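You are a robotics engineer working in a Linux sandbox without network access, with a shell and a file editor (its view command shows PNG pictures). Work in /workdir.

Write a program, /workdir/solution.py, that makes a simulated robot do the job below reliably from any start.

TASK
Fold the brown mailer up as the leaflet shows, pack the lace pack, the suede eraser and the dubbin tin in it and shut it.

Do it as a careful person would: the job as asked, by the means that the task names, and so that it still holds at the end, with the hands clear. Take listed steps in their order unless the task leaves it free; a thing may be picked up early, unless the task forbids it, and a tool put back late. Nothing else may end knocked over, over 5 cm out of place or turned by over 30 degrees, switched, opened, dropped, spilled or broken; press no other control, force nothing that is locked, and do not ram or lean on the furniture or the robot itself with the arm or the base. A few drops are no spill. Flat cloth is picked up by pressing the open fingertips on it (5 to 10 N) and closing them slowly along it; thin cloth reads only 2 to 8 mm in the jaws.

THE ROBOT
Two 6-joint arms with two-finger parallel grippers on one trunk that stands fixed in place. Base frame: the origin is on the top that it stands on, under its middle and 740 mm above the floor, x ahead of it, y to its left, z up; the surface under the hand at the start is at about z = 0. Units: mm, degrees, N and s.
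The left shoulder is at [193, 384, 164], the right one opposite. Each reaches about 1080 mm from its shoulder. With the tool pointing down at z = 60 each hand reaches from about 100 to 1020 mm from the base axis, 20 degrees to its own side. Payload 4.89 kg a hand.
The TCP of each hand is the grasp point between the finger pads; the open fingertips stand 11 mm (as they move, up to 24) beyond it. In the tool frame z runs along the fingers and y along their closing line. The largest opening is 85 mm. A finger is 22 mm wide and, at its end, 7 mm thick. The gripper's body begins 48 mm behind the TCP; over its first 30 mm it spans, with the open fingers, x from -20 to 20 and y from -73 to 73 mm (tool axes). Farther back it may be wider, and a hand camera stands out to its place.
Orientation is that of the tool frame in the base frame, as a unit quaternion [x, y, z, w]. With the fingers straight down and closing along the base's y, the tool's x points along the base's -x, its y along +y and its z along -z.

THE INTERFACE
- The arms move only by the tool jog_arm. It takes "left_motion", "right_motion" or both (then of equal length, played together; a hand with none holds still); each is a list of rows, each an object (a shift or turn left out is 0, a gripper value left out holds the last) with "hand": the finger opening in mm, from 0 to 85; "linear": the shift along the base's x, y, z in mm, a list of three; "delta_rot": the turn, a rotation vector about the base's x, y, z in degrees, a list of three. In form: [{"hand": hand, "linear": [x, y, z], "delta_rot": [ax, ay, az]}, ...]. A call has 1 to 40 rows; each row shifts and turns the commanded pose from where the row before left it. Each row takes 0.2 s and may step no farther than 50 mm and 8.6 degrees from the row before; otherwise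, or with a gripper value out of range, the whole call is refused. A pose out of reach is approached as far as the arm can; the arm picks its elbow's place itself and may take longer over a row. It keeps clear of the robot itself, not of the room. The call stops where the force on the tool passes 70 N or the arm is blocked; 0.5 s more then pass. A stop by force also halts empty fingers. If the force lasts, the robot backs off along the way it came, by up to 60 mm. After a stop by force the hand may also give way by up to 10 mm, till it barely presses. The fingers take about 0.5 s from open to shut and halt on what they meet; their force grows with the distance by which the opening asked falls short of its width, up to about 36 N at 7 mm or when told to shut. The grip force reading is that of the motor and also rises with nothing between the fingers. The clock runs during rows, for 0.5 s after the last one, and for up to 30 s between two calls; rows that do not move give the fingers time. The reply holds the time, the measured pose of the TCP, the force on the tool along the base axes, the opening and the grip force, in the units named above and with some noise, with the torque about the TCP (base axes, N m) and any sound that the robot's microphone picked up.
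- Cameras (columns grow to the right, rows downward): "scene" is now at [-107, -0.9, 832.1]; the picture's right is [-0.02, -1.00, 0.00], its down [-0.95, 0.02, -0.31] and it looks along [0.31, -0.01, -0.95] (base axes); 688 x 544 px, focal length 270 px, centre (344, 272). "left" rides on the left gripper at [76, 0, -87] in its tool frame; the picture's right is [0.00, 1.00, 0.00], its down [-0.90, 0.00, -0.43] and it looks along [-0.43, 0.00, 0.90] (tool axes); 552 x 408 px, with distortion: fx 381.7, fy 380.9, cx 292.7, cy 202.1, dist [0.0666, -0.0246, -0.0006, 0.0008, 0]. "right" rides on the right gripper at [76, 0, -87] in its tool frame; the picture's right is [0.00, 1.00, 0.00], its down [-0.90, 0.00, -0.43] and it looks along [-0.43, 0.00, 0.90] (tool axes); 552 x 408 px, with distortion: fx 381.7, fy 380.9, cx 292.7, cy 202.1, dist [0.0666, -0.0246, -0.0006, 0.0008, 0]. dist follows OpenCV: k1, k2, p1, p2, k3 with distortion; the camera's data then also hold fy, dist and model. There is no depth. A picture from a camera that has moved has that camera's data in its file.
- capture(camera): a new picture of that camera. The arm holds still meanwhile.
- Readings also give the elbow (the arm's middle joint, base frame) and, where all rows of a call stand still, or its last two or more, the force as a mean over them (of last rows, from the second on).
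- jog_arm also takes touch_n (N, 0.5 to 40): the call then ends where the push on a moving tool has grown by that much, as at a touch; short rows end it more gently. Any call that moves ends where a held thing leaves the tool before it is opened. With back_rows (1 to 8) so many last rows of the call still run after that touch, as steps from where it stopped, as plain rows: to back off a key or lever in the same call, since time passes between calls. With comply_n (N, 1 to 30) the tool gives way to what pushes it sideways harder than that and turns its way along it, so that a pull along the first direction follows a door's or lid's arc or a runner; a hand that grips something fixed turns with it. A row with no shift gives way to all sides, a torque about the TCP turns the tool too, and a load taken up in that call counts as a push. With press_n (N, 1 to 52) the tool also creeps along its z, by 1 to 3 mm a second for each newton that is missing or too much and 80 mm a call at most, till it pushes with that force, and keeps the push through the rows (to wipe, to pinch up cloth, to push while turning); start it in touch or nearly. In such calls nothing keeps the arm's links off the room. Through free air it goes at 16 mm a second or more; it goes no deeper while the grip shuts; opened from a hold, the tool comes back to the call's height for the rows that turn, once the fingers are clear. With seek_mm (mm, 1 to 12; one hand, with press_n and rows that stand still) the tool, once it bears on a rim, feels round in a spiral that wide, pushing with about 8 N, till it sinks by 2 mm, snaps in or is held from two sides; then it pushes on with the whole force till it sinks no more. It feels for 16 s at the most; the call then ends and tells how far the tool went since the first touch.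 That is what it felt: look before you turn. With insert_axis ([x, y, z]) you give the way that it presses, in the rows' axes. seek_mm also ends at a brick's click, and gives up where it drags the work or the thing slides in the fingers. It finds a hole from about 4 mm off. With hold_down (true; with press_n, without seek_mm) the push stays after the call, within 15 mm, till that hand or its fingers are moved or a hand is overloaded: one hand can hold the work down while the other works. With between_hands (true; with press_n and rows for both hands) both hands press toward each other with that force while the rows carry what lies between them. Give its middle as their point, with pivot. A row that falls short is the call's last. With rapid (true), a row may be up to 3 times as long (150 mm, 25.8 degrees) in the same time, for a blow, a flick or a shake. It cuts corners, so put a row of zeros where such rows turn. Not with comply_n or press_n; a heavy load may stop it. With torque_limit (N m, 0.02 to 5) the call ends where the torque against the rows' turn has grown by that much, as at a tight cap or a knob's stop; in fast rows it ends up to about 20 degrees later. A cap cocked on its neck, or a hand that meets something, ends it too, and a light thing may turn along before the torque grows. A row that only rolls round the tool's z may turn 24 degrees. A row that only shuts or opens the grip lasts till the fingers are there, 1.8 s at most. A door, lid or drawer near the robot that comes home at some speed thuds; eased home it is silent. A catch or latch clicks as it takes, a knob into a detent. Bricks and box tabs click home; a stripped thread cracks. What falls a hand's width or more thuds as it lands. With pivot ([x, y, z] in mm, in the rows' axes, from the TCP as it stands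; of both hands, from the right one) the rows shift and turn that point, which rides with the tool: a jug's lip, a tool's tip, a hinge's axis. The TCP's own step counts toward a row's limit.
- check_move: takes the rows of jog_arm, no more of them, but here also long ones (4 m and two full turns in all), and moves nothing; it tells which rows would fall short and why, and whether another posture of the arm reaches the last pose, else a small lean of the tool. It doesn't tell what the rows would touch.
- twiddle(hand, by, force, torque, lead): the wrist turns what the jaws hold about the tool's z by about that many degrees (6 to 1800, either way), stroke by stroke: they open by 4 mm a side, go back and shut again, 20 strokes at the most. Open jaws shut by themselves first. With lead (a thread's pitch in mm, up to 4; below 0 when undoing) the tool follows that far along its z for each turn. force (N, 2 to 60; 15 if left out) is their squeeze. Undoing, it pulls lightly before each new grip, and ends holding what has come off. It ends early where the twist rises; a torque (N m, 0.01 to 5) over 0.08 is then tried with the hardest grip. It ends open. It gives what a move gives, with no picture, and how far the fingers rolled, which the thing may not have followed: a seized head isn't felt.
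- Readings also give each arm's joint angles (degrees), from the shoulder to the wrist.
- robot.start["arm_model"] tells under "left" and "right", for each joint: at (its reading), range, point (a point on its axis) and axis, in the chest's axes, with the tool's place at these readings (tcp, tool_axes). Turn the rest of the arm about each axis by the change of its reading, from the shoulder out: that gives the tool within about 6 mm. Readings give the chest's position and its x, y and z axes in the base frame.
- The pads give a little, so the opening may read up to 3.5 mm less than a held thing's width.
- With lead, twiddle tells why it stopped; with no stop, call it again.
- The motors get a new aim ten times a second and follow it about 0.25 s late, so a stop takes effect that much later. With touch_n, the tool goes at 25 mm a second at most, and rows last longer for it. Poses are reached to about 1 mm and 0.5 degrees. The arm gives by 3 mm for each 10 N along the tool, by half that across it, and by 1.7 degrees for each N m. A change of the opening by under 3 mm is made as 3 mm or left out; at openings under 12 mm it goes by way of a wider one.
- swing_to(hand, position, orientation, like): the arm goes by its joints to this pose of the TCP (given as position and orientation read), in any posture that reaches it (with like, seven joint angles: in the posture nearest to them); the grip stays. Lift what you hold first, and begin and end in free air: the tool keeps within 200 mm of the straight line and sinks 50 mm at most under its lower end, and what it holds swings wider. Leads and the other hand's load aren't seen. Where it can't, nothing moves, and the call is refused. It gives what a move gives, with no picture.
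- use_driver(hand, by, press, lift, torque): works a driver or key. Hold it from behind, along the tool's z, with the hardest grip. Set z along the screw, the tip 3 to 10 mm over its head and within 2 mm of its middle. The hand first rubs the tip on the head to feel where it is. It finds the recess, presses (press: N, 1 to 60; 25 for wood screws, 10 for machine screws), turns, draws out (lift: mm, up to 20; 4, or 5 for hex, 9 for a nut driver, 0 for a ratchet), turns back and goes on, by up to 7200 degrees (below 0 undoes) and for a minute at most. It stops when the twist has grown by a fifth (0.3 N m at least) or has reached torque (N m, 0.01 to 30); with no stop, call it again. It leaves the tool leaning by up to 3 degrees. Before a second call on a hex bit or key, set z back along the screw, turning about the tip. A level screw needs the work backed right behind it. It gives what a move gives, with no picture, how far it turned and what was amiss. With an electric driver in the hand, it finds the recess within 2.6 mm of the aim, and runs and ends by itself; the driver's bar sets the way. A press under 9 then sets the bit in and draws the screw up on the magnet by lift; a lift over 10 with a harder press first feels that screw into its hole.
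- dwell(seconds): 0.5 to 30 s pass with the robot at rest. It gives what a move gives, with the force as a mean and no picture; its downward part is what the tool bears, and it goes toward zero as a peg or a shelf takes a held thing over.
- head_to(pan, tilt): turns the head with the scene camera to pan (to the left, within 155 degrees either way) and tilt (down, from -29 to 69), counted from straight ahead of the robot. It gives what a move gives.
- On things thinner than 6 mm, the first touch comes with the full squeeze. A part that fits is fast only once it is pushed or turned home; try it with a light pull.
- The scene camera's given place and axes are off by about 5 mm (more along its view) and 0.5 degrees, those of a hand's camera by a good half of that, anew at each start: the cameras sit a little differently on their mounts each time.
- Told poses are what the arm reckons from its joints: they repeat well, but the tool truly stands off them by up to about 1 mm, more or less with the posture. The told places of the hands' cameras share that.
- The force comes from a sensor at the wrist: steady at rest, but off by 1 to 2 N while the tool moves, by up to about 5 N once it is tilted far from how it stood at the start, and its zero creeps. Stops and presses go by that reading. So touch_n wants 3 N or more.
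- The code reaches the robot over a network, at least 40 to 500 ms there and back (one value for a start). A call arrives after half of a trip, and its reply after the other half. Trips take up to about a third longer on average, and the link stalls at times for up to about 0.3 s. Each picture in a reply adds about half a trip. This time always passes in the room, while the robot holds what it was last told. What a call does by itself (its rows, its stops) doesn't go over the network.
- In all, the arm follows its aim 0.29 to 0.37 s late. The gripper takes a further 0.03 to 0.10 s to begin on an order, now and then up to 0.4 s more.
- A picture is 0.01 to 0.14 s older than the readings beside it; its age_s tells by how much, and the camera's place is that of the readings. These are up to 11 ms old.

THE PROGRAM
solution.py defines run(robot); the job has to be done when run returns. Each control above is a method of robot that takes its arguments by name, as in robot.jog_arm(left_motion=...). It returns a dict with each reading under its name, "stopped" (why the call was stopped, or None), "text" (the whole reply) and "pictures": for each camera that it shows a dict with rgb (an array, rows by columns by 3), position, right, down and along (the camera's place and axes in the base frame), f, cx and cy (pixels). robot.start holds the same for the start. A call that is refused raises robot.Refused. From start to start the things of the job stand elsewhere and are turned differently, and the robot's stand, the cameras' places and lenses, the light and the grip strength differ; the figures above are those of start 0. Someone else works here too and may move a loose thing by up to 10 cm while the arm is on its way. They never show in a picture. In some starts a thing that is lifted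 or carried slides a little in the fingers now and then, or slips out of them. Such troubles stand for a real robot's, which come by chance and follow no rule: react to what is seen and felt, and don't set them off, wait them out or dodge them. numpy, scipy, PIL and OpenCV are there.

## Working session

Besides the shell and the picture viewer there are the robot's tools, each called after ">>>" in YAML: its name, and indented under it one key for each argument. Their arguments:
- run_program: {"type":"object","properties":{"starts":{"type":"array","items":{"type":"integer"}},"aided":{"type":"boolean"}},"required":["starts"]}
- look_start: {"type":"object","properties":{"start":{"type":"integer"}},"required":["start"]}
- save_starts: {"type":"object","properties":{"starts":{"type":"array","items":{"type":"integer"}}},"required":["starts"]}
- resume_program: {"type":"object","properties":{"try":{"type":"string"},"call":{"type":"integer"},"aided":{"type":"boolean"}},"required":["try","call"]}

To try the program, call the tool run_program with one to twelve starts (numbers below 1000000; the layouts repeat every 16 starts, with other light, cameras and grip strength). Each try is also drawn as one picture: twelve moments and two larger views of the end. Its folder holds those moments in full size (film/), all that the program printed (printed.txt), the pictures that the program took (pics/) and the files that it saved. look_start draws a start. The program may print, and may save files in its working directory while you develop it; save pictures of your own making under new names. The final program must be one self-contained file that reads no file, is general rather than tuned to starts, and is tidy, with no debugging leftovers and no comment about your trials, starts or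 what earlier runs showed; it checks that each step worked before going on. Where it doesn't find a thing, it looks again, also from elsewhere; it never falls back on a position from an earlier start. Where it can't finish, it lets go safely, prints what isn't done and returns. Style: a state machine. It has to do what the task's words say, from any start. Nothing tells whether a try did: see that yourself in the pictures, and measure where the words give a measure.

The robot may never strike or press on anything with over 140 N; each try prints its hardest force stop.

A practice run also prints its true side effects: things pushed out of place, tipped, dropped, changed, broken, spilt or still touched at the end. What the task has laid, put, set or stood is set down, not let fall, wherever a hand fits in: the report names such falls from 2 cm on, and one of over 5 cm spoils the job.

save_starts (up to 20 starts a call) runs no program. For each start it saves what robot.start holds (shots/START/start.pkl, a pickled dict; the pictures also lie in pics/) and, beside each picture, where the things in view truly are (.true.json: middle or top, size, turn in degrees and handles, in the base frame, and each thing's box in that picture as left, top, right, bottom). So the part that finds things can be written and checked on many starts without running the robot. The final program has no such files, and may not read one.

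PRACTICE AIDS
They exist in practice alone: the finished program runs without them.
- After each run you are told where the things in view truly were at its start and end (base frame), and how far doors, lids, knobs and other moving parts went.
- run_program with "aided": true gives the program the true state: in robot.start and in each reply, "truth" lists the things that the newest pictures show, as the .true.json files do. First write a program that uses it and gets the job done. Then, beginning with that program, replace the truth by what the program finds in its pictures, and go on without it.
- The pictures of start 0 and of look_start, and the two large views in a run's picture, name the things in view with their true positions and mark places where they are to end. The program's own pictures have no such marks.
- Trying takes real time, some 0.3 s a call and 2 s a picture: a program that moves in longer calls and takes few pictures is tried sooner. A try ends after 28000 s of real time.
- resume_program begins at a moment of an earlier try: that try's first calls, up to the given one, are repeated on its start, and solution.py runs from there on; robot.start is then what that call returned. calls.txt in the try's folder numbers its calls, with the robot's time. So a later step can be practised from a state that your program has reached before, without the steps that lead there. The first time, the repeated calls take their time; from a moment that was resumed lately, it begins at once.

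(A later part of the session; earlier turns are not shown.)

```bash
cd /workdir && wc -l src/*.py && cat src/a_core.py
```

```text
  301 src/a_core.py
  150 src/b_paths.py
  366 src/c_sight.py
  448 src/d_job.py
 1265 total
"""Fold the mailer, pack the three goods and shut the lid.

The job is a state machine: each state works one stroke with both hands, then the right hand's
camera measures the mailer, and the state is left only when its goal is seen or heard to hold.
"""
import re
from collections import Counter, namedtuple

import cv2
import numpy as np
from scipy.optimize import least_squares
from scipy.spatial.transform import Rotation

X, Y, Z = np.eye(3)
LEFT, RIGHT = -1, 1
HIGH = 290.0


class Failed(Exception):
    """A stroke did not go as planned."""


# ---------------------------------------------------------------- poses

def vec(*values):
    return np.array(values, float)


def unit(v):
    return v / np.linalg.norm(v)


def cosd(degrees):
    return np.cos(np.radians(degrees))


def sind(degrees):
    return np.sin(np.radians(degrees))


def spin(degrees):
    """Matrix of a rotation vector."""
    return Rotation.from_rotvec(degrees, degrees=True).as_matrix()


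def bearing(azimuth, tilt=90):
    """Unit vector that leans from the vertical by tilt toward an azimuth."""
    return vec(cosd(azimuth) * sind(tilt), sind(azimuth) * sind(tilt), cosd(tilt))


def fingertip(opening):
    """How far the fingertips stand beyond the TCP."""
    return np.interp(opening, [0, 20, 40, 60, 85], [23.8, 23.9, 22.5, 18.9, 10.8])


def between(knots, count):
    """The knots of a path with count points on each leg."""
    return [point for a, b in zip(knots, knots[1:]) for point in np.linspace(a, b, count + 1)[1:]]


class Pose(namedtuple('Pose', 'point axes offset opening')):
    """A point of the tool (offset, in tool axes) at a place, with the jaws' opening."""

    @property
    def tcp(self):
        return self.point - self.axes @ self.offset

    def shifted(self, shift):
        return self._replace(point=self.point + shift)

    def backed(self, distance):
        return self.shifted(-distance * self.axes[:, 2])

    def at_height(self, z):
        return self.shifted((z - self.point[2]) * Z)

    def opened(self, opening):
        return self._replace(opening=opening)

    def turned(self, centre, axis, degrees):
        turn = spin(axis * degrees)
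        return self._replace(point=centre + turn @ (self.point - centre), axes=turn @ self.axes)


class Frame:
    """A frame on the table; side LEFT mirrors it, so one stroke serves both sides."""

    def __init__(self, x, y, yaw, z=0.0, side=RIGHT):
        self.x, self.y, self.yaw, self.z = x, y, yaw, z
        self.origin = vec(x, y, z)
        self.axes = np.column_stack([side * bearing(yaw), bearing(yaw + 90), Z])

    def mirrored(self, side):
        return Frame(self.x, self.y, self.yaw, self.z, side)

    def point(self, u, v, z):
        return self.origin + self.axes @ vec(u, v, z)

    def way(self, u, v, z):
        return self.axes @ vec(u, v, z)

    def local(self, point):
        return (point - self.origin) @ self.axes

    def near(self, other, distance, degrees=180):
        return np.linalg.norm(self.origin - other.origin) < distance and abs(self.yaw - other.yaw) < degrees

    def tool(self, tip, camera, lean=(0, 0), lead=0.0, opening=0.0):
        """Fingertip at tip, wrist leaning (azimuth, tilt), camera toward an azimuth.

        lead moves the reference point along the tool's x, to an edge of the fingertip."""
        z = -self.axes @ bearing(*lean)
        x = self.axes @ bearing(camera)
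        x = unit(x - z * (x @ z))
        return Pose(self.point(*tip), np.column_stack([x, np.cross(z, x), z]),
                    vec(lead, 0, fingertip(opening)), opening)

    def against(self, spot, normal, camera, lean=(0, 0)):
        """Shut fingertip touching a spot on a face that has this outward normal."""
        pose, normal = self.tool(spot, camera, lean), self.way(*normal)
        return pose.shifted(normal * (np.abs(normal @ pose.axes[:, :2]) @ [11, 7]))


BASE = Frame(0, 0, 0)


# ---------------------------------------------------------------- hands

class Link:
    """The robot, its newest readings and the clicks that it has heard."""

    def __init__(self, robot):
        self.robot, self.reading, self.clicks = robot, robot.start, 0

    def call(self, control, **arguments):
        try:
            self.reading = getattr(self.robot, control)(**arguments)
        except self.robot.Refused as refusal:
            raise Failed(f'the robot refused a move: {refusal}')
        self.clicks += self.reading['text'].count('click')
        return self.reading['stopped']


class Hand:
    """One arm, moved along lists of poses."""

    def __init__(self, link, side):
        self.link, self.name = link, 'left' if side == LEFT else 'right'
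        self.home = BASE.tool((350, 240 if side == LEFT else -340, HIGH), -110 * side)
        self.lowest = HIGH if side == LEFT else 130
        self.aim = self.measured(self.home).opened(float(self.read('opening')))

    def read(self, what):
        return np.array(self.link.reading[f'{self.name}_{what}'], float)

    def measured(self, like):
        """The pose that the arm reports, referred to the same tool point as like."""
        axes = Rotation.from_quat(self.read('orientation')).as_matrix()
        return like._replace(point=self.read('position') + axes @ like.offset, axes=axes)

    def raised(self, pose):
        """The pose at the height of travel, which for the right hand sinks under the left arm."""
        return pose.at_height(max(pose.point[2], np.interp(pose.point[1], [130, 220], [HIGH, self.lowest])))

    def holds(self):
        """Whether something keeps the jaws apart; wide open ones are only splayed by a push."""
        return self.aim.opening + 1.5 < self.read('opening') < 62

    def track(self, poses, step, turn):
        """Poses on the way through the given ones, one for each row."""
        track, last = [], self.aim
        for pose in poses:
            start = last.tcp + last.axes @ pose.offset
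            twist = Rotation.from_matrix(pose.axes @ last.axes.T).as_rotvec(degrees=True)
            count = int(max(np.linalg.norm(pose.point - start) / step, np.linalg.norm(twist) / turn)) + 1
            track += [Pose(start + share * (pose.point - start), spin(twist * share) @ last.axes, pose.offset,
                           last.opening + share * (pose.opening - last.opening))
                      for share in np.arange(1, count + 1) / count]
            last = pose
        return track

    def rows(self, track):
        return [{'linear': (pose.tcp - last.tcp).tolist(),
                 'delta_rot': Rotation.from_matrix(pose.axes @ last.axes.T).as_rotvec(degrees=True).tolist(),
                 'hand': float(np.clip(pose.opening, 0, 85))}
                for last, pose in zip([self.aim] + track, track)]

    def jog(self, rows, **options):
        return self.link.call('jog_arm', **{self.name + '_motion': rows}, **options)

    def move(self, *poses, step=44.0, turn=8.0, holding=False):
        """Follow the poses, step mm a row. Card that leaves the jaws matters only when holding."""
        track = self.track(poses, step, turn)
        while track:
            part, track = track[:40], track[40:]
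            stopped = self.jog(self.rows(part))
            if not stopped:
                self.aim = part[-1]
                continue
            row = re.search(r'row (\d+)', stopped)
            done = int(np.clip(int(row.group(1)), 1, len(part))) if row else len(part)
            self.aim = self.measured(part[done - 1])
            if 'left the tool' not in stopped:
                raise Failed(f'the {self.name} arm {stopped}')
            if holding and not self.holds():
                raise Failed(f'the {self.name} hand lost its hold')
            track = self.track(part[done:] + track or part[-1:], step, turn)

    def fly(self, *poses, **options):
        """Move through free air and check that the arm got there."""
        goal = poses[-1]
        for _ in range(3):
            self.move(*poses, **options)
            self.aim, poses = self.measured(goal), [goal]
            if np.linalg.norm(self.aim.point - goal.point) < 1.2:
                return
        if np.linalg.norm(self.aim.point - goal.point) > 4:
            raise Failed(f'the {self.name} arm cannot reach {goal.point.round()}')

    def reach(self, *poses):
        """Travel above everything, and come down to the first pose."""
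        start, end = self.raised(self.aim), self.raised(poses[0])
        passes_shoulder = (start.point[1] - 440) * (end.point[1] - 440) < 0
        detour = [self.home.shifted(vec(40, 200, 10))] if passes_shoulder else []
        self.fly(start, *detour, end, *poses)

    def grip(self, opening):
        """Set the jaws, wait for them and return what they read."""
        self.jog([{'hand': opening}] * 4)
        self.aim = self.aim.opened(opening)
        return float(self.read('opening'))

    def pinch(self, pose, opening, approach=0):
        """Come astride one sheet of card and shut the jaws on it."""
        self.reach(pose.opened(opening).backed(approach), pose.opened(opening))
        if not 1.5 < self.grip(0) < 8:
            raise Failed('there is no card between the jaws')

    def withdraw(self):
        """Let go of the card, and draw the fingers straight back."""
        if self.raised(self.aim).point[2] < self.aim.point[2] + 10:
            return
        if self.holds():
            self.grip(min(float(self.read('opening')) + 22, 85))
        self.move(self.aim.backed(20), step=10)
        self.move(self.aim.backed(25), self.raised(self.aim.backed(25)))

    def park(self):
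        """Clear the way for the other hand."""
        self.withdraw()
        if np.linalg.norm(self.aim.point - self.home.point) > 20:
            self.reach(self.home)

    def feel(self, pose, force=3.0, step=1.0, missed=None):
        """Move toward the pose till the tool touches; missed is the complaint if it does not."""
        touched = self.jog(self.rows(self.track([pose], step, 8.0)[:40]), touch_n=force)
        self.aim = self.measured(pose)
        if touched and 'as much as was asked' not in touched:
            raise Failed(f'the {self.name} arm {touched}')
        if missed and not touched:
            raise Failed(missed)
        return touched

    def land(self, pose, force=3.0):
        """Come down till the fingertips touch, near the pose."""
        self.reach(pose.shifted(12 * Z))
        self.feel(pose.shifted(-8 * Z), force, missed='there is nothing under the fingers')

    def bear(self, force):
        """Press down on what the fingertips touch, and keep the push."""
        self.jog([{}] * 6, press_n=force, hold_down=True, insert_axis=[0, 0, -1])
        self.aim = self.measured(self.aim)

    def hold(self, pose, force):
        """Come down on the card and keep it pressed to the table."""
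        self.land(pose, 4)
        self.bear(force)

    def drag(self, pose, shift):
        """Draw what lies under the fingertip along; the fingertip slips by a fifth of the way."""
        self.land(pose)
        down = self.aim.shifted(-2 * Z)
        self.move(down, down, down.shifted(1.25 * shift), step=5)

    def catch_edge(self, pose, way, force):
        """From beside a cut edge, press the fingertip on it so that friction can lift it."""
        if pose.point[2] < 3:
            self.land(pose.at_height(0))
            self.move(self.aim.shifted(0.35 * Z))
        else:
            self.reach(pose)
        idle = self.read('wrist_force')
        self.feel(self.aim.shifted(23 * way), step=0.7, missed='the edge of the card is not there')
        for _ in range(6):
            lack = force + (self.read('wrist_force') - idle) @ way
            if lack < 1:
                break
            self.move(self.aim.shifted(way * np.clip(0.4 * lack, 0.8, 2.5)), step=1)
        return self.aim
```

```bash
cd /workdir && cat src/b_paths.py
```

```text
# ---------------------------------------------------------------- paths
# In a mailer's frame u runs to the right and v toward the lid, from the middle of the floor.

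FLAT_PLACE = Frame(210, -115, -85)
FRONT_PLACE = Frame(278, -80, -72)
EAR_PLACES = {RIGHT: Frame(282, -78, -78), LEFT: Frame(295, -85, -93)}
SIDE_PLACES = {LEFT: Frame(295, -85, -93), RIGHT: Frame(290, 10, -85)}
BOX_PLACE = Frame(315, -20, -82)
SPARE_PLACE = Frame(225, 115, -90)
LEFT_ASIDE = BASE.tool((110, 760, 440), 180)

SIDE_RAISE = [(264, 4, 0, 0), (256, 4, 0, 0), (243, 46, 0, 0), (221, 80, 8, 0), (168, 108, 25, 40), (118, 122, 35, 85),
              (80, 125, 35, 85), (58, 119, 35, 85), (42, 103, 35, 80)]
SIDE_REGRIP = [(70, 135, 35, 85), (85, 100, 35, 85)]
SIDE_ROLL = [(34, 80, 35, 68), (40, 56, 20, 53), (56, 36, 5, 35), (59, 21, 0, 32)]
SIDE_SQUEEZE = [(25, 21), (19, 21), (14, 21), (11, 21), (10, 20), (9, 18.5), (8, 17), (7, 15.5)]
FLAP_CREASE = [(-3, 3), (-15, 30), (-28, 60), (-38, 85), (-42, 105)]
FLAP_GATHER = [(-8, 25, 24, 80), (0, 52, 24, 80), (8, 75, 24, 80), (10, 95, 22, 70), (10, 110, 20, 52),
               (10, 120, 20, 38.8), (30, 120, 0, 38.8), (47, 120, -17, 38.8), (64, 120, -34, 38.8)]
PACKING = [(98, 0), (66, 0), (55, 0.25), (45, 0.52), (36, 0.78), (28, 1)]
LID_PUSH = [(64, 36, -34, 38.8), (68, 36, -5, 62), (78, 30, 0, 62), (86, 25, 0, 62), (90, 25, 0, 62)]


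def on_wall(end, angle, along, out=0.0):
    """(v, z) of a point of the front (-1) or back (1) wall, out from its middle plane."""
    return end * (51.5 + along * cosd(angle) + out * sind(angle)), 1.6 + along * sind(angle) - out * cosd(angle)


def on_lid(lid, flap, along, out=0.0):
    """(v, z) of a point along the flap from its crease (below 0: along the lid), out from its outside."""
    angle = lid + flap * (along > 0)
    return (vec(51.5, 77.1) + 99.5 * vec(-sind(lid), cosd(lid)) + along * vec(-sind(angle), cosd(angle))
            + (out + 1.6) * vec(cosd(angle), sind(angle)))


def floor_hold_pose(M):
    return M.tool((40, -8, 7), -130, (-130, 18), opening=70)


def panel_hold_pose(M):
    return M.tool((158, 0, 3.2), 20, (20, 28), lead=11)


def side_hold_pose(M):
    return M.tool((92.3, 10, 78), 0, (0, 25))


def front_pinch_pose(M, u=50, lean=12):
    return M.tool((u, -51.5, 42), 0, (0, lean))


def flap_pinch_pose(M, angle, u=0, lean=0):
    """Jaws on the tuck flap, with the back wall and the lid standing at this angle."""
    return M.tool((u, 51.5, 206), 0, (0, lean)).turned(M.point(0, 51.5, 1.6), np.cross(M.way(0, 1, 0), Z), angle - 90)


def chain_hook_pose(M, angle):
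    """Finger behind the far end of the tuck flap."""
    camera, tilt = np.interp(angle, [40, 72], [0, 70]), np.interp(angle, [40, 50, 72], [0, 8, 34])
    return M.against((10, *on_wall(1, angle, 241)), (0, 1, 0), camera, (90, tilt)).backed(-24)


def back_push_pose(M, angle):
    along = np.interp(angle, [76, 82, 90, 100], [190, 150, 105, 58])
    tilt = np.interp(angle, [90, 100, 150], [36, 33, 0])
    return M.against((10, *on_wall(1, angle, along, 1.6)), (0, sind(angle), -cosd(angle)), 70, (90, tilt))


def front_hook_pose(M, angle, below=14):
    v, z = on_wall(-1, angle, 75.5, 1.6)
    return M.tool((-30, v, max(z - below, 2)), -90, lead=-11)


def front_push_pose(M, angle):
    lean = -90, np.interp(angle, [110, 150], [0, 10])
    return M.against((-30, *on_wall(-1, angle, 58, 1.6)), (0, -sind(angle), -cosd(angle)), -90, lean)


def ear_spot(end, angle, along, height):
    spot = (85 + along * cosd(angle) + 1.6 * sind(angle),
            end * (51.5 - along * sind(angle) + 1.6 * cosd(angle)), height)
    return spot, (sind(angle), end * cosd(angle), 0)


def back_ear_pose(M, angle):
    """Finger low on the ear, from the side, with the gripper passing round and under the lid's wing."""
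    along, camera = np.interp(angle, [20, 70], [39, 33]), np.interp(angle, [50, 110], [-5, -18])
    return M.against(*ear_spot(1, angle, along, 16), camera, (-5, 45))


def ear_tuck_pose(M, angle):
    return M.against(*ear_spot(1, angle, 30, 52), -90, (-90, 28))


def front_ear_pose(M, angle):
    return M.against(*ear_spot(-1, angle, 30, 48), 0)


def side_pose(M, u, z, lean, opening):
    """Jaws across the side wall, the inner finger's tip at (u, z)."""
    centre = (u + opening / 2 * cosd(lean), -16, z - opening / 2 * sind(lean))
    return M.tool(centre, -90, (0, lean), opening=opening)


def wing_pose(M, angle):
    spot = (77.5 + 40 * cosd(angle) + 1.6 * sind(angle), 51.5 - 40 * sind(angle) + 1.6 * cosd(angle), 125)
    lean = np.interp(angle, [40, 100, 170], [10, -55, -62]), np.interp(angle, [100, 170], [20, 32])
    return M.against(spot, (sind(angle), cosd(angle), 0), -90, lean)


def crease_pose(M, lid, flap):
    """Jaws on the tuck flap, pointing at its crease."""
    return M.tool((42, *on_lid(lid, flap, 30, -1.6)), 0, (-90, lid + flap))


def jaws_across(M, tip, finger, lean, opening):
    """Jaws across the lid with the front (-1) or the rear (1) finger's tip at (v, z); lean is backward."""
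    v, z = tip - finger * opening / 2 * vec(cosd(lean), -sind(lean))
    return M.tool((20, v, z), 0, (90, lean), opening=opening)


def gather_pose(M, lid, flap, lean, opening):
    return jaws_across(M, on_lid(lid, flap, 36), -1, lean, opening)


def lid_pose(M, lid, behind, lean, opening):
    return jaws_across(M, on_lid(lid, 0, -behind), 1, lean, opening)


def carry_pose(place, z, opening):
    """Jaws across a good whose length runs along the place's u."""
    return place.tool((0, 0, z), 0, (0, 12), opening=opening)


def packing_pose(B, u, v, z, opening):
    """Fingertips in the box, rolled so that the wrist stays over its middle."""
    pose = B.tool((u, v, z), -90, (-90, 12), opening=opening)
    return pose.turned(pose.point, B.way(0, 1, 0), -u / 2)


def view_pose(eye, target, below):
    """The hand's camera at eye, looking at target, with the picture's lower side toward below."""
    along = unit(target - eye)
    down = unit(below - along * (below @ along))
    x, z = -0.903 * down - 0.429 * along, -0.429 * down + 0.903 * along
    axes = np.column_stack([unit(x), np.cross(down, along), unit(z)])
    tip = vec(0, 0, fingertip(85))
    return Pose(eye + axes @ (tip - vec(76, 0, -87)), axes, tip, 85.0)
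```

```bash
cd /workdir && cat src/c_sight.py
```

```text
# ---------------------------------------------------------------- shapes

def strip(length, near, far=None):
    return [(0, -near), (length, -(far or near)), (length, far or near), (0, near)]


def block(along, across, up):
    return np.array([(a, b, c) for a in along for b in across for c in up], float)


def mailer_panels():
    """Each crease: the panel that it is on, its place and heading there, and the outline beyond it."""
    ear = [(0, 3), (43, 3), (47, 7), (47, 61), (24, 74.5), (0, 74.5)]
    wing = [(0, 3), (20, 7), (37, 16), (52, 29), (65.5, 45), (65.5, 70), (0, 96)]
    flap = [(a, side * b) for a, b in [(0, 72.5), (46, 72.5), (58, 69), (65.5, 61), (68.5, 50)] for side in (-1, 1)]
    panels = {FLOOR: (None, (51.5, 0), 180, strip(103, 88)),
              BACK: (None, (51.5, 0), 0, strip(75.5, 85)),
              FRONT: (FLOOR, (103, 0), 0, strip(75.5, 85)),
              LID: (BACK, (75.5, 0), 0, strip(99.5, 77.5)),
              FLAP: (LID, (99.5, 0), 0, flap)}
    for side in (LEFT, RIGHT):
        panels.update({('back ear', side): (BACK, (0, 85 * side), 90 * side, ear),
                       ('front ear', side): (FRONT, (0, 85 * side), 90 * side, ear),
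                       ('wing', side): (LID, (0, 77.5 * side), 90 * side, wing),
                       ('outer', side): (FLOOR, (51.5, 88 * side), 90 * side, strip(76, 53.5)),
                       ('top', side): (('outer', side), (76, 0), 0, strip(6.5, 49)),
                       ('inner', side): (('top', side), (6.5, 0), 0, strip(74, 49, 46.5))})
    return {crease: (parent, vec(*place, 0), np.column_stack([bearing(heading), abs(bearing(heading + 90)), Z]),
                     np.array([(*corner, face) for face in (-1.6, 1.6) for corner in outline]))
            for crease, (parent, place, heading, outline) in panels.items()}


FLOOR, BACK, FRONT, LID, FLAP = (('floor', 0), ('back', 0), ('front', 0), ('lid', 0), ('flap', 0))
PANELS = mailer_panels()
PLACE = {'x': 30, 'y': 30, 'yaw': 10}
MOUNT = {('mount', i): spread for i, spread in enumerate([2, 2, 4, 0.3, 0.3, 0.3])}

# A good is known by its coloured solids and their range of tint, counted from the card's; its place in
# the box is at (u, v), and length leaves room for the eraser's bare end whichever way it points.
Good = namedtuple('Good', 'name solids tints length width u v')
SLEEVE = [block((-22, 22), across, up)
          for across, up in [((-14.2, 14.2), (16, 17)), ((-14.2, -14), (2, 17)), ((14, 14.2), (2, 17))]]
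TIN_LID = [np.array([26.7 * bearing(a) + z * Z for a in range(0, 360, 18) for z in (10, 17)])]
GOODS = (Good('lace pack', [block((-44.7, 44.7), (-15.7, 15.7), (1, 17))], ((-0.2, 0.38), (0.2, 9)), 90, 32, -48, 2.5),
         Good('suede eraser', SLEEVE, ((-9, -0.25), (-0.42, 9)), 84, 29, 49, 2),
         Good('dubbin tin', TIN_LID, ((0.25, -9), (9, 0.08)), 54, 54, 1, 2))


def frame_of(shape):
    return Frame(shape['x'], shape['y'], shape['yaw'])


def panel_frames(shape):
    """Origin and axes of each panel: away from its crease, along it, and toward the inside."""
    box = frame_of(shape)
    frames = {None: (box.point(0, 0, 1.6), box.axes[:, [1, 0, 2]])}
    for crease, (parent, place, heading, _) in PANELS.items():
        (origin, axes), c, s = frames[parent], cosd(shape[crease]), sind(shape[crease])
        frames[crease] = origin + axes @ place, axes @ heading @ np.array([[c, 0, -s], [0, 1, 0], [s, 0, c]])
    return frames


def mailer_solids(shape):
    frames = panel_frames(shape)
    return [frames[crease][0] + panel[3] @ frames[crease][1].T for crease, panel in PANELS.items()]


def good_solids(good, shape):
    place = frame_of(shape)
    return [place.point(0, 0, shape['z']) + solid @ (place.axes @ spin(shape['tilt'] * Y)).T for solid in good.solids]


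# ---------------------------------------------------------------- sight

FINGERS = [np.int32([(0, 408), (0, 372), (45, 345), (105, 272), (148, 268), (155, 320), (108, 408)]),
           np.int32([(437, 268), (430, 320), (478, 408), (552, 408), (552, 355), (482, 272)])]


class View:
    """A picture without distortion; match is 1 where it shows the thing sought, -1 where not, 0 where unknown."""

    def __init__(self, picture, zoom=1.0):
        focal, centre = vec(picture['f'], picture['fy']), vec(picture['cx'], picture['cy'])
        self.focal, self.centre = zoom * focal, zoom * (centre + 0.5) - 0.5
        self.position = np.array(picture['position'])
        self.axes = np.column_stack([picture[axis] for axis in ('right', 'down', 'along')])
        lens = np.column_stack([focal[0] * X, focal[1] * Y, vec(*centre, 1)]), np.array(picture['dist'])
        layers = np.dstack([picture['rgb'], cv2.fillPoly(np.ones(picture['rgb'].shape[:2]), FINGERS, 0)])
        layers = cv2.resize(cv2.undistort(np.float32(layers), *lens), None, None, zoom, zoom, cv2.INTER_AREA)
        self.free = cv2.erode(layers[..., 3], np.ones((11, 11)), borderValue=0) > 0.99
        self.rgb = cv2.GaussianBlur(layers[..., :3], (0, 0), 0.7)
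        logs = np.log(self.rgb + 4)
        self.brightness, self.tint = logs[..., 1], logs[..., :2] - logs[..., 1:]
        self.match = None

    def camera(self, shape):
        mount = [shape[key] for key in MOUNT]
        return self.position + self.axes @ mount[:3], self.axes @ spin(mount[3:])

    def project(self, points, shape):
        position, axes = self.camera(shape)
        local = (points - position) @ axes
        return self.centre + self.focal * local[..., :2] / np.maximum(local[..., 2:], 1)

    def locate(self, pixel, z, shape):
        """The point at height z that a pixel shows."""
        position, axes = self.camera(shape)
        ray = axes @ vec(*(pixel - self.centre) / self.focal, 1)
        return position + ray * (z - position[2]) / ray[2]

    def outlines(self, solids, shape):
        return np.split(self.project(np.vstack(solids), shape), np.cumsum([len(solid) for solid in solids[:-1]]))

    def paint(self, solids, shape, shrink=1):
        """The solids' silhouette; filling makes it a pixel too wide, which the erosion takes off."""
        canvas = np.zeros(np.array(self.free.shape) // shrink, np.uint8)
        for pixels in self.outlines(solids, shape):
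            cv2.fillConvexPoly(canvas, cv2.convexHull(np.int32(((pixels + 0.5) / shrink - 1) * 8)), 1, shift=3)
        return cv2.erode(canvas, np.ones((2, 2)))

    def edges(self, solids, shape, reach):
        """Points on the solids' outline (two corners and a share), each with its normal and the picture's edge."""
        marks, first = [], 0
        for pixels in self.outlines(solids, shape):
            hull = cv2.convexHull(pixels.astype(np.float32), returnPoints=False)[:, 0]
            for a, b in zip(hull, np.roll(hull, -1)):
                count = int(np.linalg.norm(pixels[b] - pixels[a]) / 5)
                marks += [(first + a, first + b, (i + 0.5) / count) for i in range(count)]
            first += len(pixels)
        marks, corners = np.reshape(marks, (-1, 3)), np.vstack(solids)
        ends = self.project(corners[marks[:, :2].astype(int)], shape)
        normals = (ends[:, 1] - ends[:, 0])[:, ::-1] * [1, -1]
        normals /= np.linalg.norm(normals, axis=1, keepdims=True)
        spots = self.project(marked(corners, marks), shape)

        def across(picture, steps):
            return sample(picture, spots[:, None] + steps[:, None] * normals[:, None])

        bare = across(self.paint(solids, shape), vec(2.5, 5)).max(axis=1) < 0.5
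        seen = bare & (across(self.free, vec(-3, 3)).min(axis=1) > 0.5)
        steps = np.arange(-reach - 2, reach + 2.1, 0.5)
        drop = cv2.filter2D(across(self.match, steps), -1, np.sign(np.arange(4., -5, -1))[None] / 8)[:, 4:-4]
        best = np.argmax(drop - 0.15 * np.abs(steps[4:-4]) / reach, axis=1)
        edges = spots + steps[4 + best, None] * normals
        clear = drop[np.arange(len(best)), best] > 0.4
        return marks[seen], normals[seen], edges[seen], clear[seen]


def sample(picture, pixels):
    return cv2.remap(picture.astype(np.float32), pixels.astype(np.float32), None, cv2.INTER_LINEAR)


def marked(corners, marks):
    share = marks[:, 2:]
    return (1 - share) * corners[marks[:, 0].astype(int)] + share * corners[marks[:, 1].astype(int)]


class Fit:
    """Lays a model (from a shape to convex solids) on what the views show."""

    def __init__(self, model, views):
        self.model, self.views = model, views
        self.small = [cv2.resize(np.float32(view.match), None, fx=1 / 3, fy=1 / 3, interpolation=cv2.INTER_AREA)
                      for view in views]

    def cover(self, shape):
        """Pixels under the model that show the thing, less those that do not."""
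        solids = self.model(shape)
        return 9 * sum(np.vdot(view.paint(solids, shape, 3), small) for view, small in zip(self.views, self.small))

    def place(self, shape, turns, reach):
        """The best of the turns, and of the shifts within reach pixels."""
        view, margin, shapes = self.views[-1], reach // 3, []
        padded = cv2.copyMakeBorder(self.small[-1], *[margin] * 4, cv2.BORDER_CONSTANT, value=0)
        middle = vec(shape['x'], shape['y'], np.vstack(self.model(shape))[:, 2].mean())
        for turn in turns:
            turned = {**shape, 'yaw': shape['yaw'] + turn}
            figure = view.paint(self.model(turned), shape, 3).astype(np.float32)
            shift = 3 * (vec(*cv2.minMaxLoc(cv2.matchTemplate(padded, figure, cv2.TM_CCORR))[3]) - margin)
            turned['x'], turned['y'], _ = view.locate(view.project(middle, shape) + shift, middle[2], shape)
            shapes.append(turned)
        return max([shape] + shapes, key=self.cover)

    def bend(self, shape, crease, angles):
        """The best of a crease's angles; where the pictures do not tell, it stays as it is."""
        return max([shape] + [{**shape, crease: angle} for angle in angles],
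                   key=lambda bent: self.cover(bent) - 4 * abs(bent[crease] - shape[crease]))

    def refine(self, shape, prior, spreads):
        """Draw the model's outline onto the pictures' edges; also gives the share of it that lies on them."""
        keys, spread = list(spreads), np.array(list(spreads.values()), float)
        for reach in (12, 9, 6, 4, 3, 3):
            found = [view.edges(self.model(shape), shape, reach) for view in self.views]

            def misses(trial):
                corners = np.vstack(self.model(trial))
                return np.concatenate([((view.project(marked(corners, marks), trial) - edges) * normals).sum(axis=1)
                                       for view, (marks, normals, edges, _) in zip(self.views, found)])

            miss, clear, step = misses(shape), np.concatenate([edges[3] for edges in found]), np.zeros(len(keys))
            slopes = np.column_stack([(misses({**shape, key: shape[key] + 0.1}) - miss) / 0.1 for key in keys])
            pull = vec(*[prior[key] - shape[key] for key in keys]) / spread ** 2
            for scale in (reach, reach / 2, reach / 3, reach / 3):
                weighted = slopes.T * clear / (1 + ((miss + slopes @ step) / scale) ** 2) / 4
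                step = np.linalg.solve(weighted @ slopes + np.diag(spread ** -2), pull - weighted @ miss)
            shape = {**shape, **{key: shape[key] + change for key, change in zip(keys, step)}}
        return shape, np.sum(clear & (np.abs(miss + slopes @ step) < 2)) / max(len(miss), 20)


class Eye:
    """The right hand's camera, and what it has measured of the mailer."""

    def __init__(self, hand):
        self.hand, self.found, self.tint = hand, False, None
        self.shape = dict.fromkeys(['x', 'y', 'yaw', *PANELS, *MOUNT], 0.0)
        self.rest = dict.fromkeys(PANELS, 0.0)
        self.expected, self.settled, self.overview = {}, set(), None

    @property
    def box(self):
        return frame_of({**self.shape, **self.expected})

    def expect(self, crease, angle):
        self.expected[crease] = angle

    def expect_at(self, place):
        self.expected.update(x=place.x, y=place.y, yaw=place.yaw)

    def settle(self, crease, angle):
        """Take note of a crease that the locked walls keep at this angle."""
        self.shape[crease] = self.rest[crease] = angle
        self.expected.pop(crease, None)
        self.settled.add(crease)

    def view(self, zoom=1.0):
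        return View(self.hand.link.robot.capture(camera=self.hand.name)['pictures'][self.hand.name], zoom)

    def card_view(self, pose):
        """In any light card is warmer than the table by the same amount; what is warmer still tells nothing."""
        self.hand.reach(pose)
        view = self.view()
        warmth = view.tint.sum(axis=2)
        if not self.found:
            counts, levels = np.histogram(warmth[view.free], 200, (-0.6, 1.4))
            counts = np.convolve(counts, np.hanning(11), 'same')
            level = levels[np.argmax(counts[:-24] * counts[24:])] + 0.245
            self.tint = np.median(view.tint[np.abs(warmth - level) < 0.08], axis=0)
        view.match = np.interp(warmth - self.tint.sum(), [-0.22, -0.02, 0.08, 0.16], [-1, 1, 1, 0]) * view.free
        return view

    def survey(self, stand):
        """Find the flat blank, and from its known outline how the camera sits on its mount."""
        views = [self.card_view(view_pose(stand + 470 * Z, stand, X))]
        fit, shape = Fit(mailer_solids, views), {**self.shape, 'x': stand[0], 'y': stand[1], 'yaw': 0}
        for turns, reach in ((range(0, 360, 5), 180), (range(-4, 5), 30), ([0], 9)):
            shape = fit.place(shape, turns, reach)
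        shape, agreement = fit.refine(shape, shape, PLACE)
        if agreement < 0.3:
            raise Failed('the blank is not in sight')
        box = frame_of(shape)
        middle = np.maximum(box.point(0, 50, 0), vec(200, -300, 0))
        views += [self.card_view(view_pose(middle + z * Z, middle, box.way(*below, 0)))
                  for z, below in ((450, (-1, 0.1)), (450, (1, 0.1)), (260, (0, 1)))]
        shape, agreement = Fit(mailer_solids, views).refine(shape, shape, {**PLACE, **MOUNT})
        if agreement < 0.6:
            raise Failed('the views of the blank do not agree')
        self.shape, self.found = {**shape, 'yaw': (shape['yaw'] + 270) % 360 - 270}, True

    def look(self):
        """Measure the mailer anew; where the fit is poor, look from elsewhere and search more widely."""
        box, lying = self.box, max(self.shape[BACK], self.expected.get(BACK, 0)) < 50
        free = [crease for crease in PANELS if crease not in self.settled and (crease != FLOOR or lying)]
        loose = [crease for crease in free if crease in self.expected or crease in (FLOOR, BACK)]
        for u, v, z in ((0, -20, 440), (-50, -60, 480), (50, 0, 480)):
            eye = np.maximum(box.point(u, v, z), vec(190, -300, 0))
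            view = self.card_view(view_pose(eye, box.point(0, 25, 0), box.way(0, 1, 0)))
            shape, agreement = self.measure(view, free, loose, 48 if u else 8)
            if agreement > 0.6:
                shape[BACK], shape[FLOOR] = shape[BACK] + shape[FLOOR], 0.0
                shape.update({ear: ear_angle(view, shape, ear) for ear in loose if 'ear' in ear[0] and shape[ear] > 20})
                self.rest.update({crease: shape[crease] for crease in loose})
                self.shape, self.expected, self.overview = shape, {}, view
                return
            box, loose = frame_of(shape), free
        raise Failed('the mailer does not look as it should')

    def measure(self, view, free, loose, turn):
        """Search from the expected shape, and from the last seen one in case that agrees clearly better."""
        fit, finds = Fit(mailer_solids, [view]), []
        spreads = {**dict.fromkeys(self.settled, 0.4), **dict.fromkeys(free, 2), **dict.fromkeys(loose, 10), **PLACE}
        for shape in [{**self.shape, **self.expected}] + [self.shape] * bool(self.expected):
            for turns, reach in ((range(-turn, turn + 1, 4), 120), ((-2, 0, 2), 15)):
                shape = fit.place(shape, turns, reach)
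                for crease in loose:
                    shape = fit.bend(shape, crease, range(0, 25, 3) if crease == FLOOR else range(-21, 112, 3))
            prior = {**shape, **self.rest, **{crease: shape[crease] for crease in loose}}
            finds.append(fit.refine(shape, prior, spreads))
        return finds[-1] if finds[-1][1] > finds[0][1] + 0.03 else finds[0]

    def spot(self, good, view, base=4.0, play=1.0):
        """Where a good is whose underside is near the height base; None if the view does not show it."""
        tint = view.tint - self.tint
        inside = np.minimum(tint - good.tints[0], good.tints[1] - tint).min(axis=2)
        view.match = cv2.morphologyEx(np.clip(inside / 0.1, -1, 1), cv2.MORPH_CLOSE, np.ones((5, 5))) * view.free
        fit, best, place = Fit(lambda trial: good_solids(good, trial), [view]), 0.45, None
        _, _, blobs, middles = cv2.connectedComponentsWithStats(np.uint8(view.match > 0))
        for area, middle in zip(blobs[1:, cv2.CC_STAT_AREA], middles[1:]):
            x, y, _ = view.locate(middle, base + 14, self.shape)
            shape = {**self.shape, 'x': x, 'y': y, 'yaw': -90, 'z': base, 'tilt': 0}
            if 0.2 < area / max(view.paint(fit.model(shape), shape).sum(), 1) < 2:
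                shape = fit.place(fit.place(shape, range(0, 180, 10), 21), range(-6, 7, 3), 9)
                shape, agreement = fit.refine(shape, shape, {**PLACE, 'z': play, 'tilt': play})
                if agreement > best:
                    yaw = (shape['yaw'] + 205) % 180 - 205 if good.length > good.width else -90
                    best, place = agreement, Frame(shape['x'], shape['y'], yaw)
        return place

    def in_box(self, good):
        """Where the last look showed a good inside the box, or None."""
        place = self.spot(good, self.overview)
        return place if place and (np.abs(self.box.local(place.origin)[:2]) < (80, 50)).all() else None

    def find(self, good):
        """Search the tray, then the table round the box."""
        for eye, target, below in (((150, 90, 300), (130, 260, 0), Y), ((190, 40, 430), (240, 120, 0), X),
                                   ((200, -85, 470), (250, -85, 0), X)):
            self.hand.reach(view_pose(vec(*eye), vec(*target), below))
            place = self.spot(good, self.view())
            if place:
                self.hand.reach(carry_pose(place, 120, 85))
                return self.follow(good, place)
        raise Failed(f'the {good.name} is not in sight')

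    def follow(self, good, place):
        """Come down over a good, looking again till it stays where it was seen."""
        for z in (120, 60, 60, 60):
            self.hand.fly(carry_pose(place, z, 85))
            before, place = place, self.spot(good, self.view())
            if not place:
                break
            if z == 60 and place.near(before, 5):
                return place
        raise Failed(f'the {good.name} has been moved')

    def overhang(self, good):
        """How far the held good's middle is from the fingertips; where glare hides it, touch has to tell."""
        tips = self.hand.aim.point
        place = self.spot(good, self.view(0.5), tips[2] - 6, 2)
        overhang = (place.origin - tips) * (1, 1, 0) if place else np.zeros(3)
        if np.linalg.norm(overhang) > 16:
            raise Failed(f'the {good.name} has slid in the jaws')
        return overhang


def ear_angle(view, shape, ear):
    """A folded ear stands in front of other card, so it is told by the flutes in its cut edge."""
    rim = np.array(between([vec(4, 74.5, 0), vec(24, 74.5, 0), vec(46, 62, 0)], 10))

    def ripple(angle):
        origin, axes = panel_frames({**shape, ear: angle})[ear]
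        lines = sample(view.brightness, view.project(origin + np.stack([rim, rim - 3.5 * Z]) @ axes.T, shape))
        on, beside = np.abs(np.diff(lines)).mean(axis=1)
        return on - beside

    return float(max(range(15, 120), key=ripple))
```

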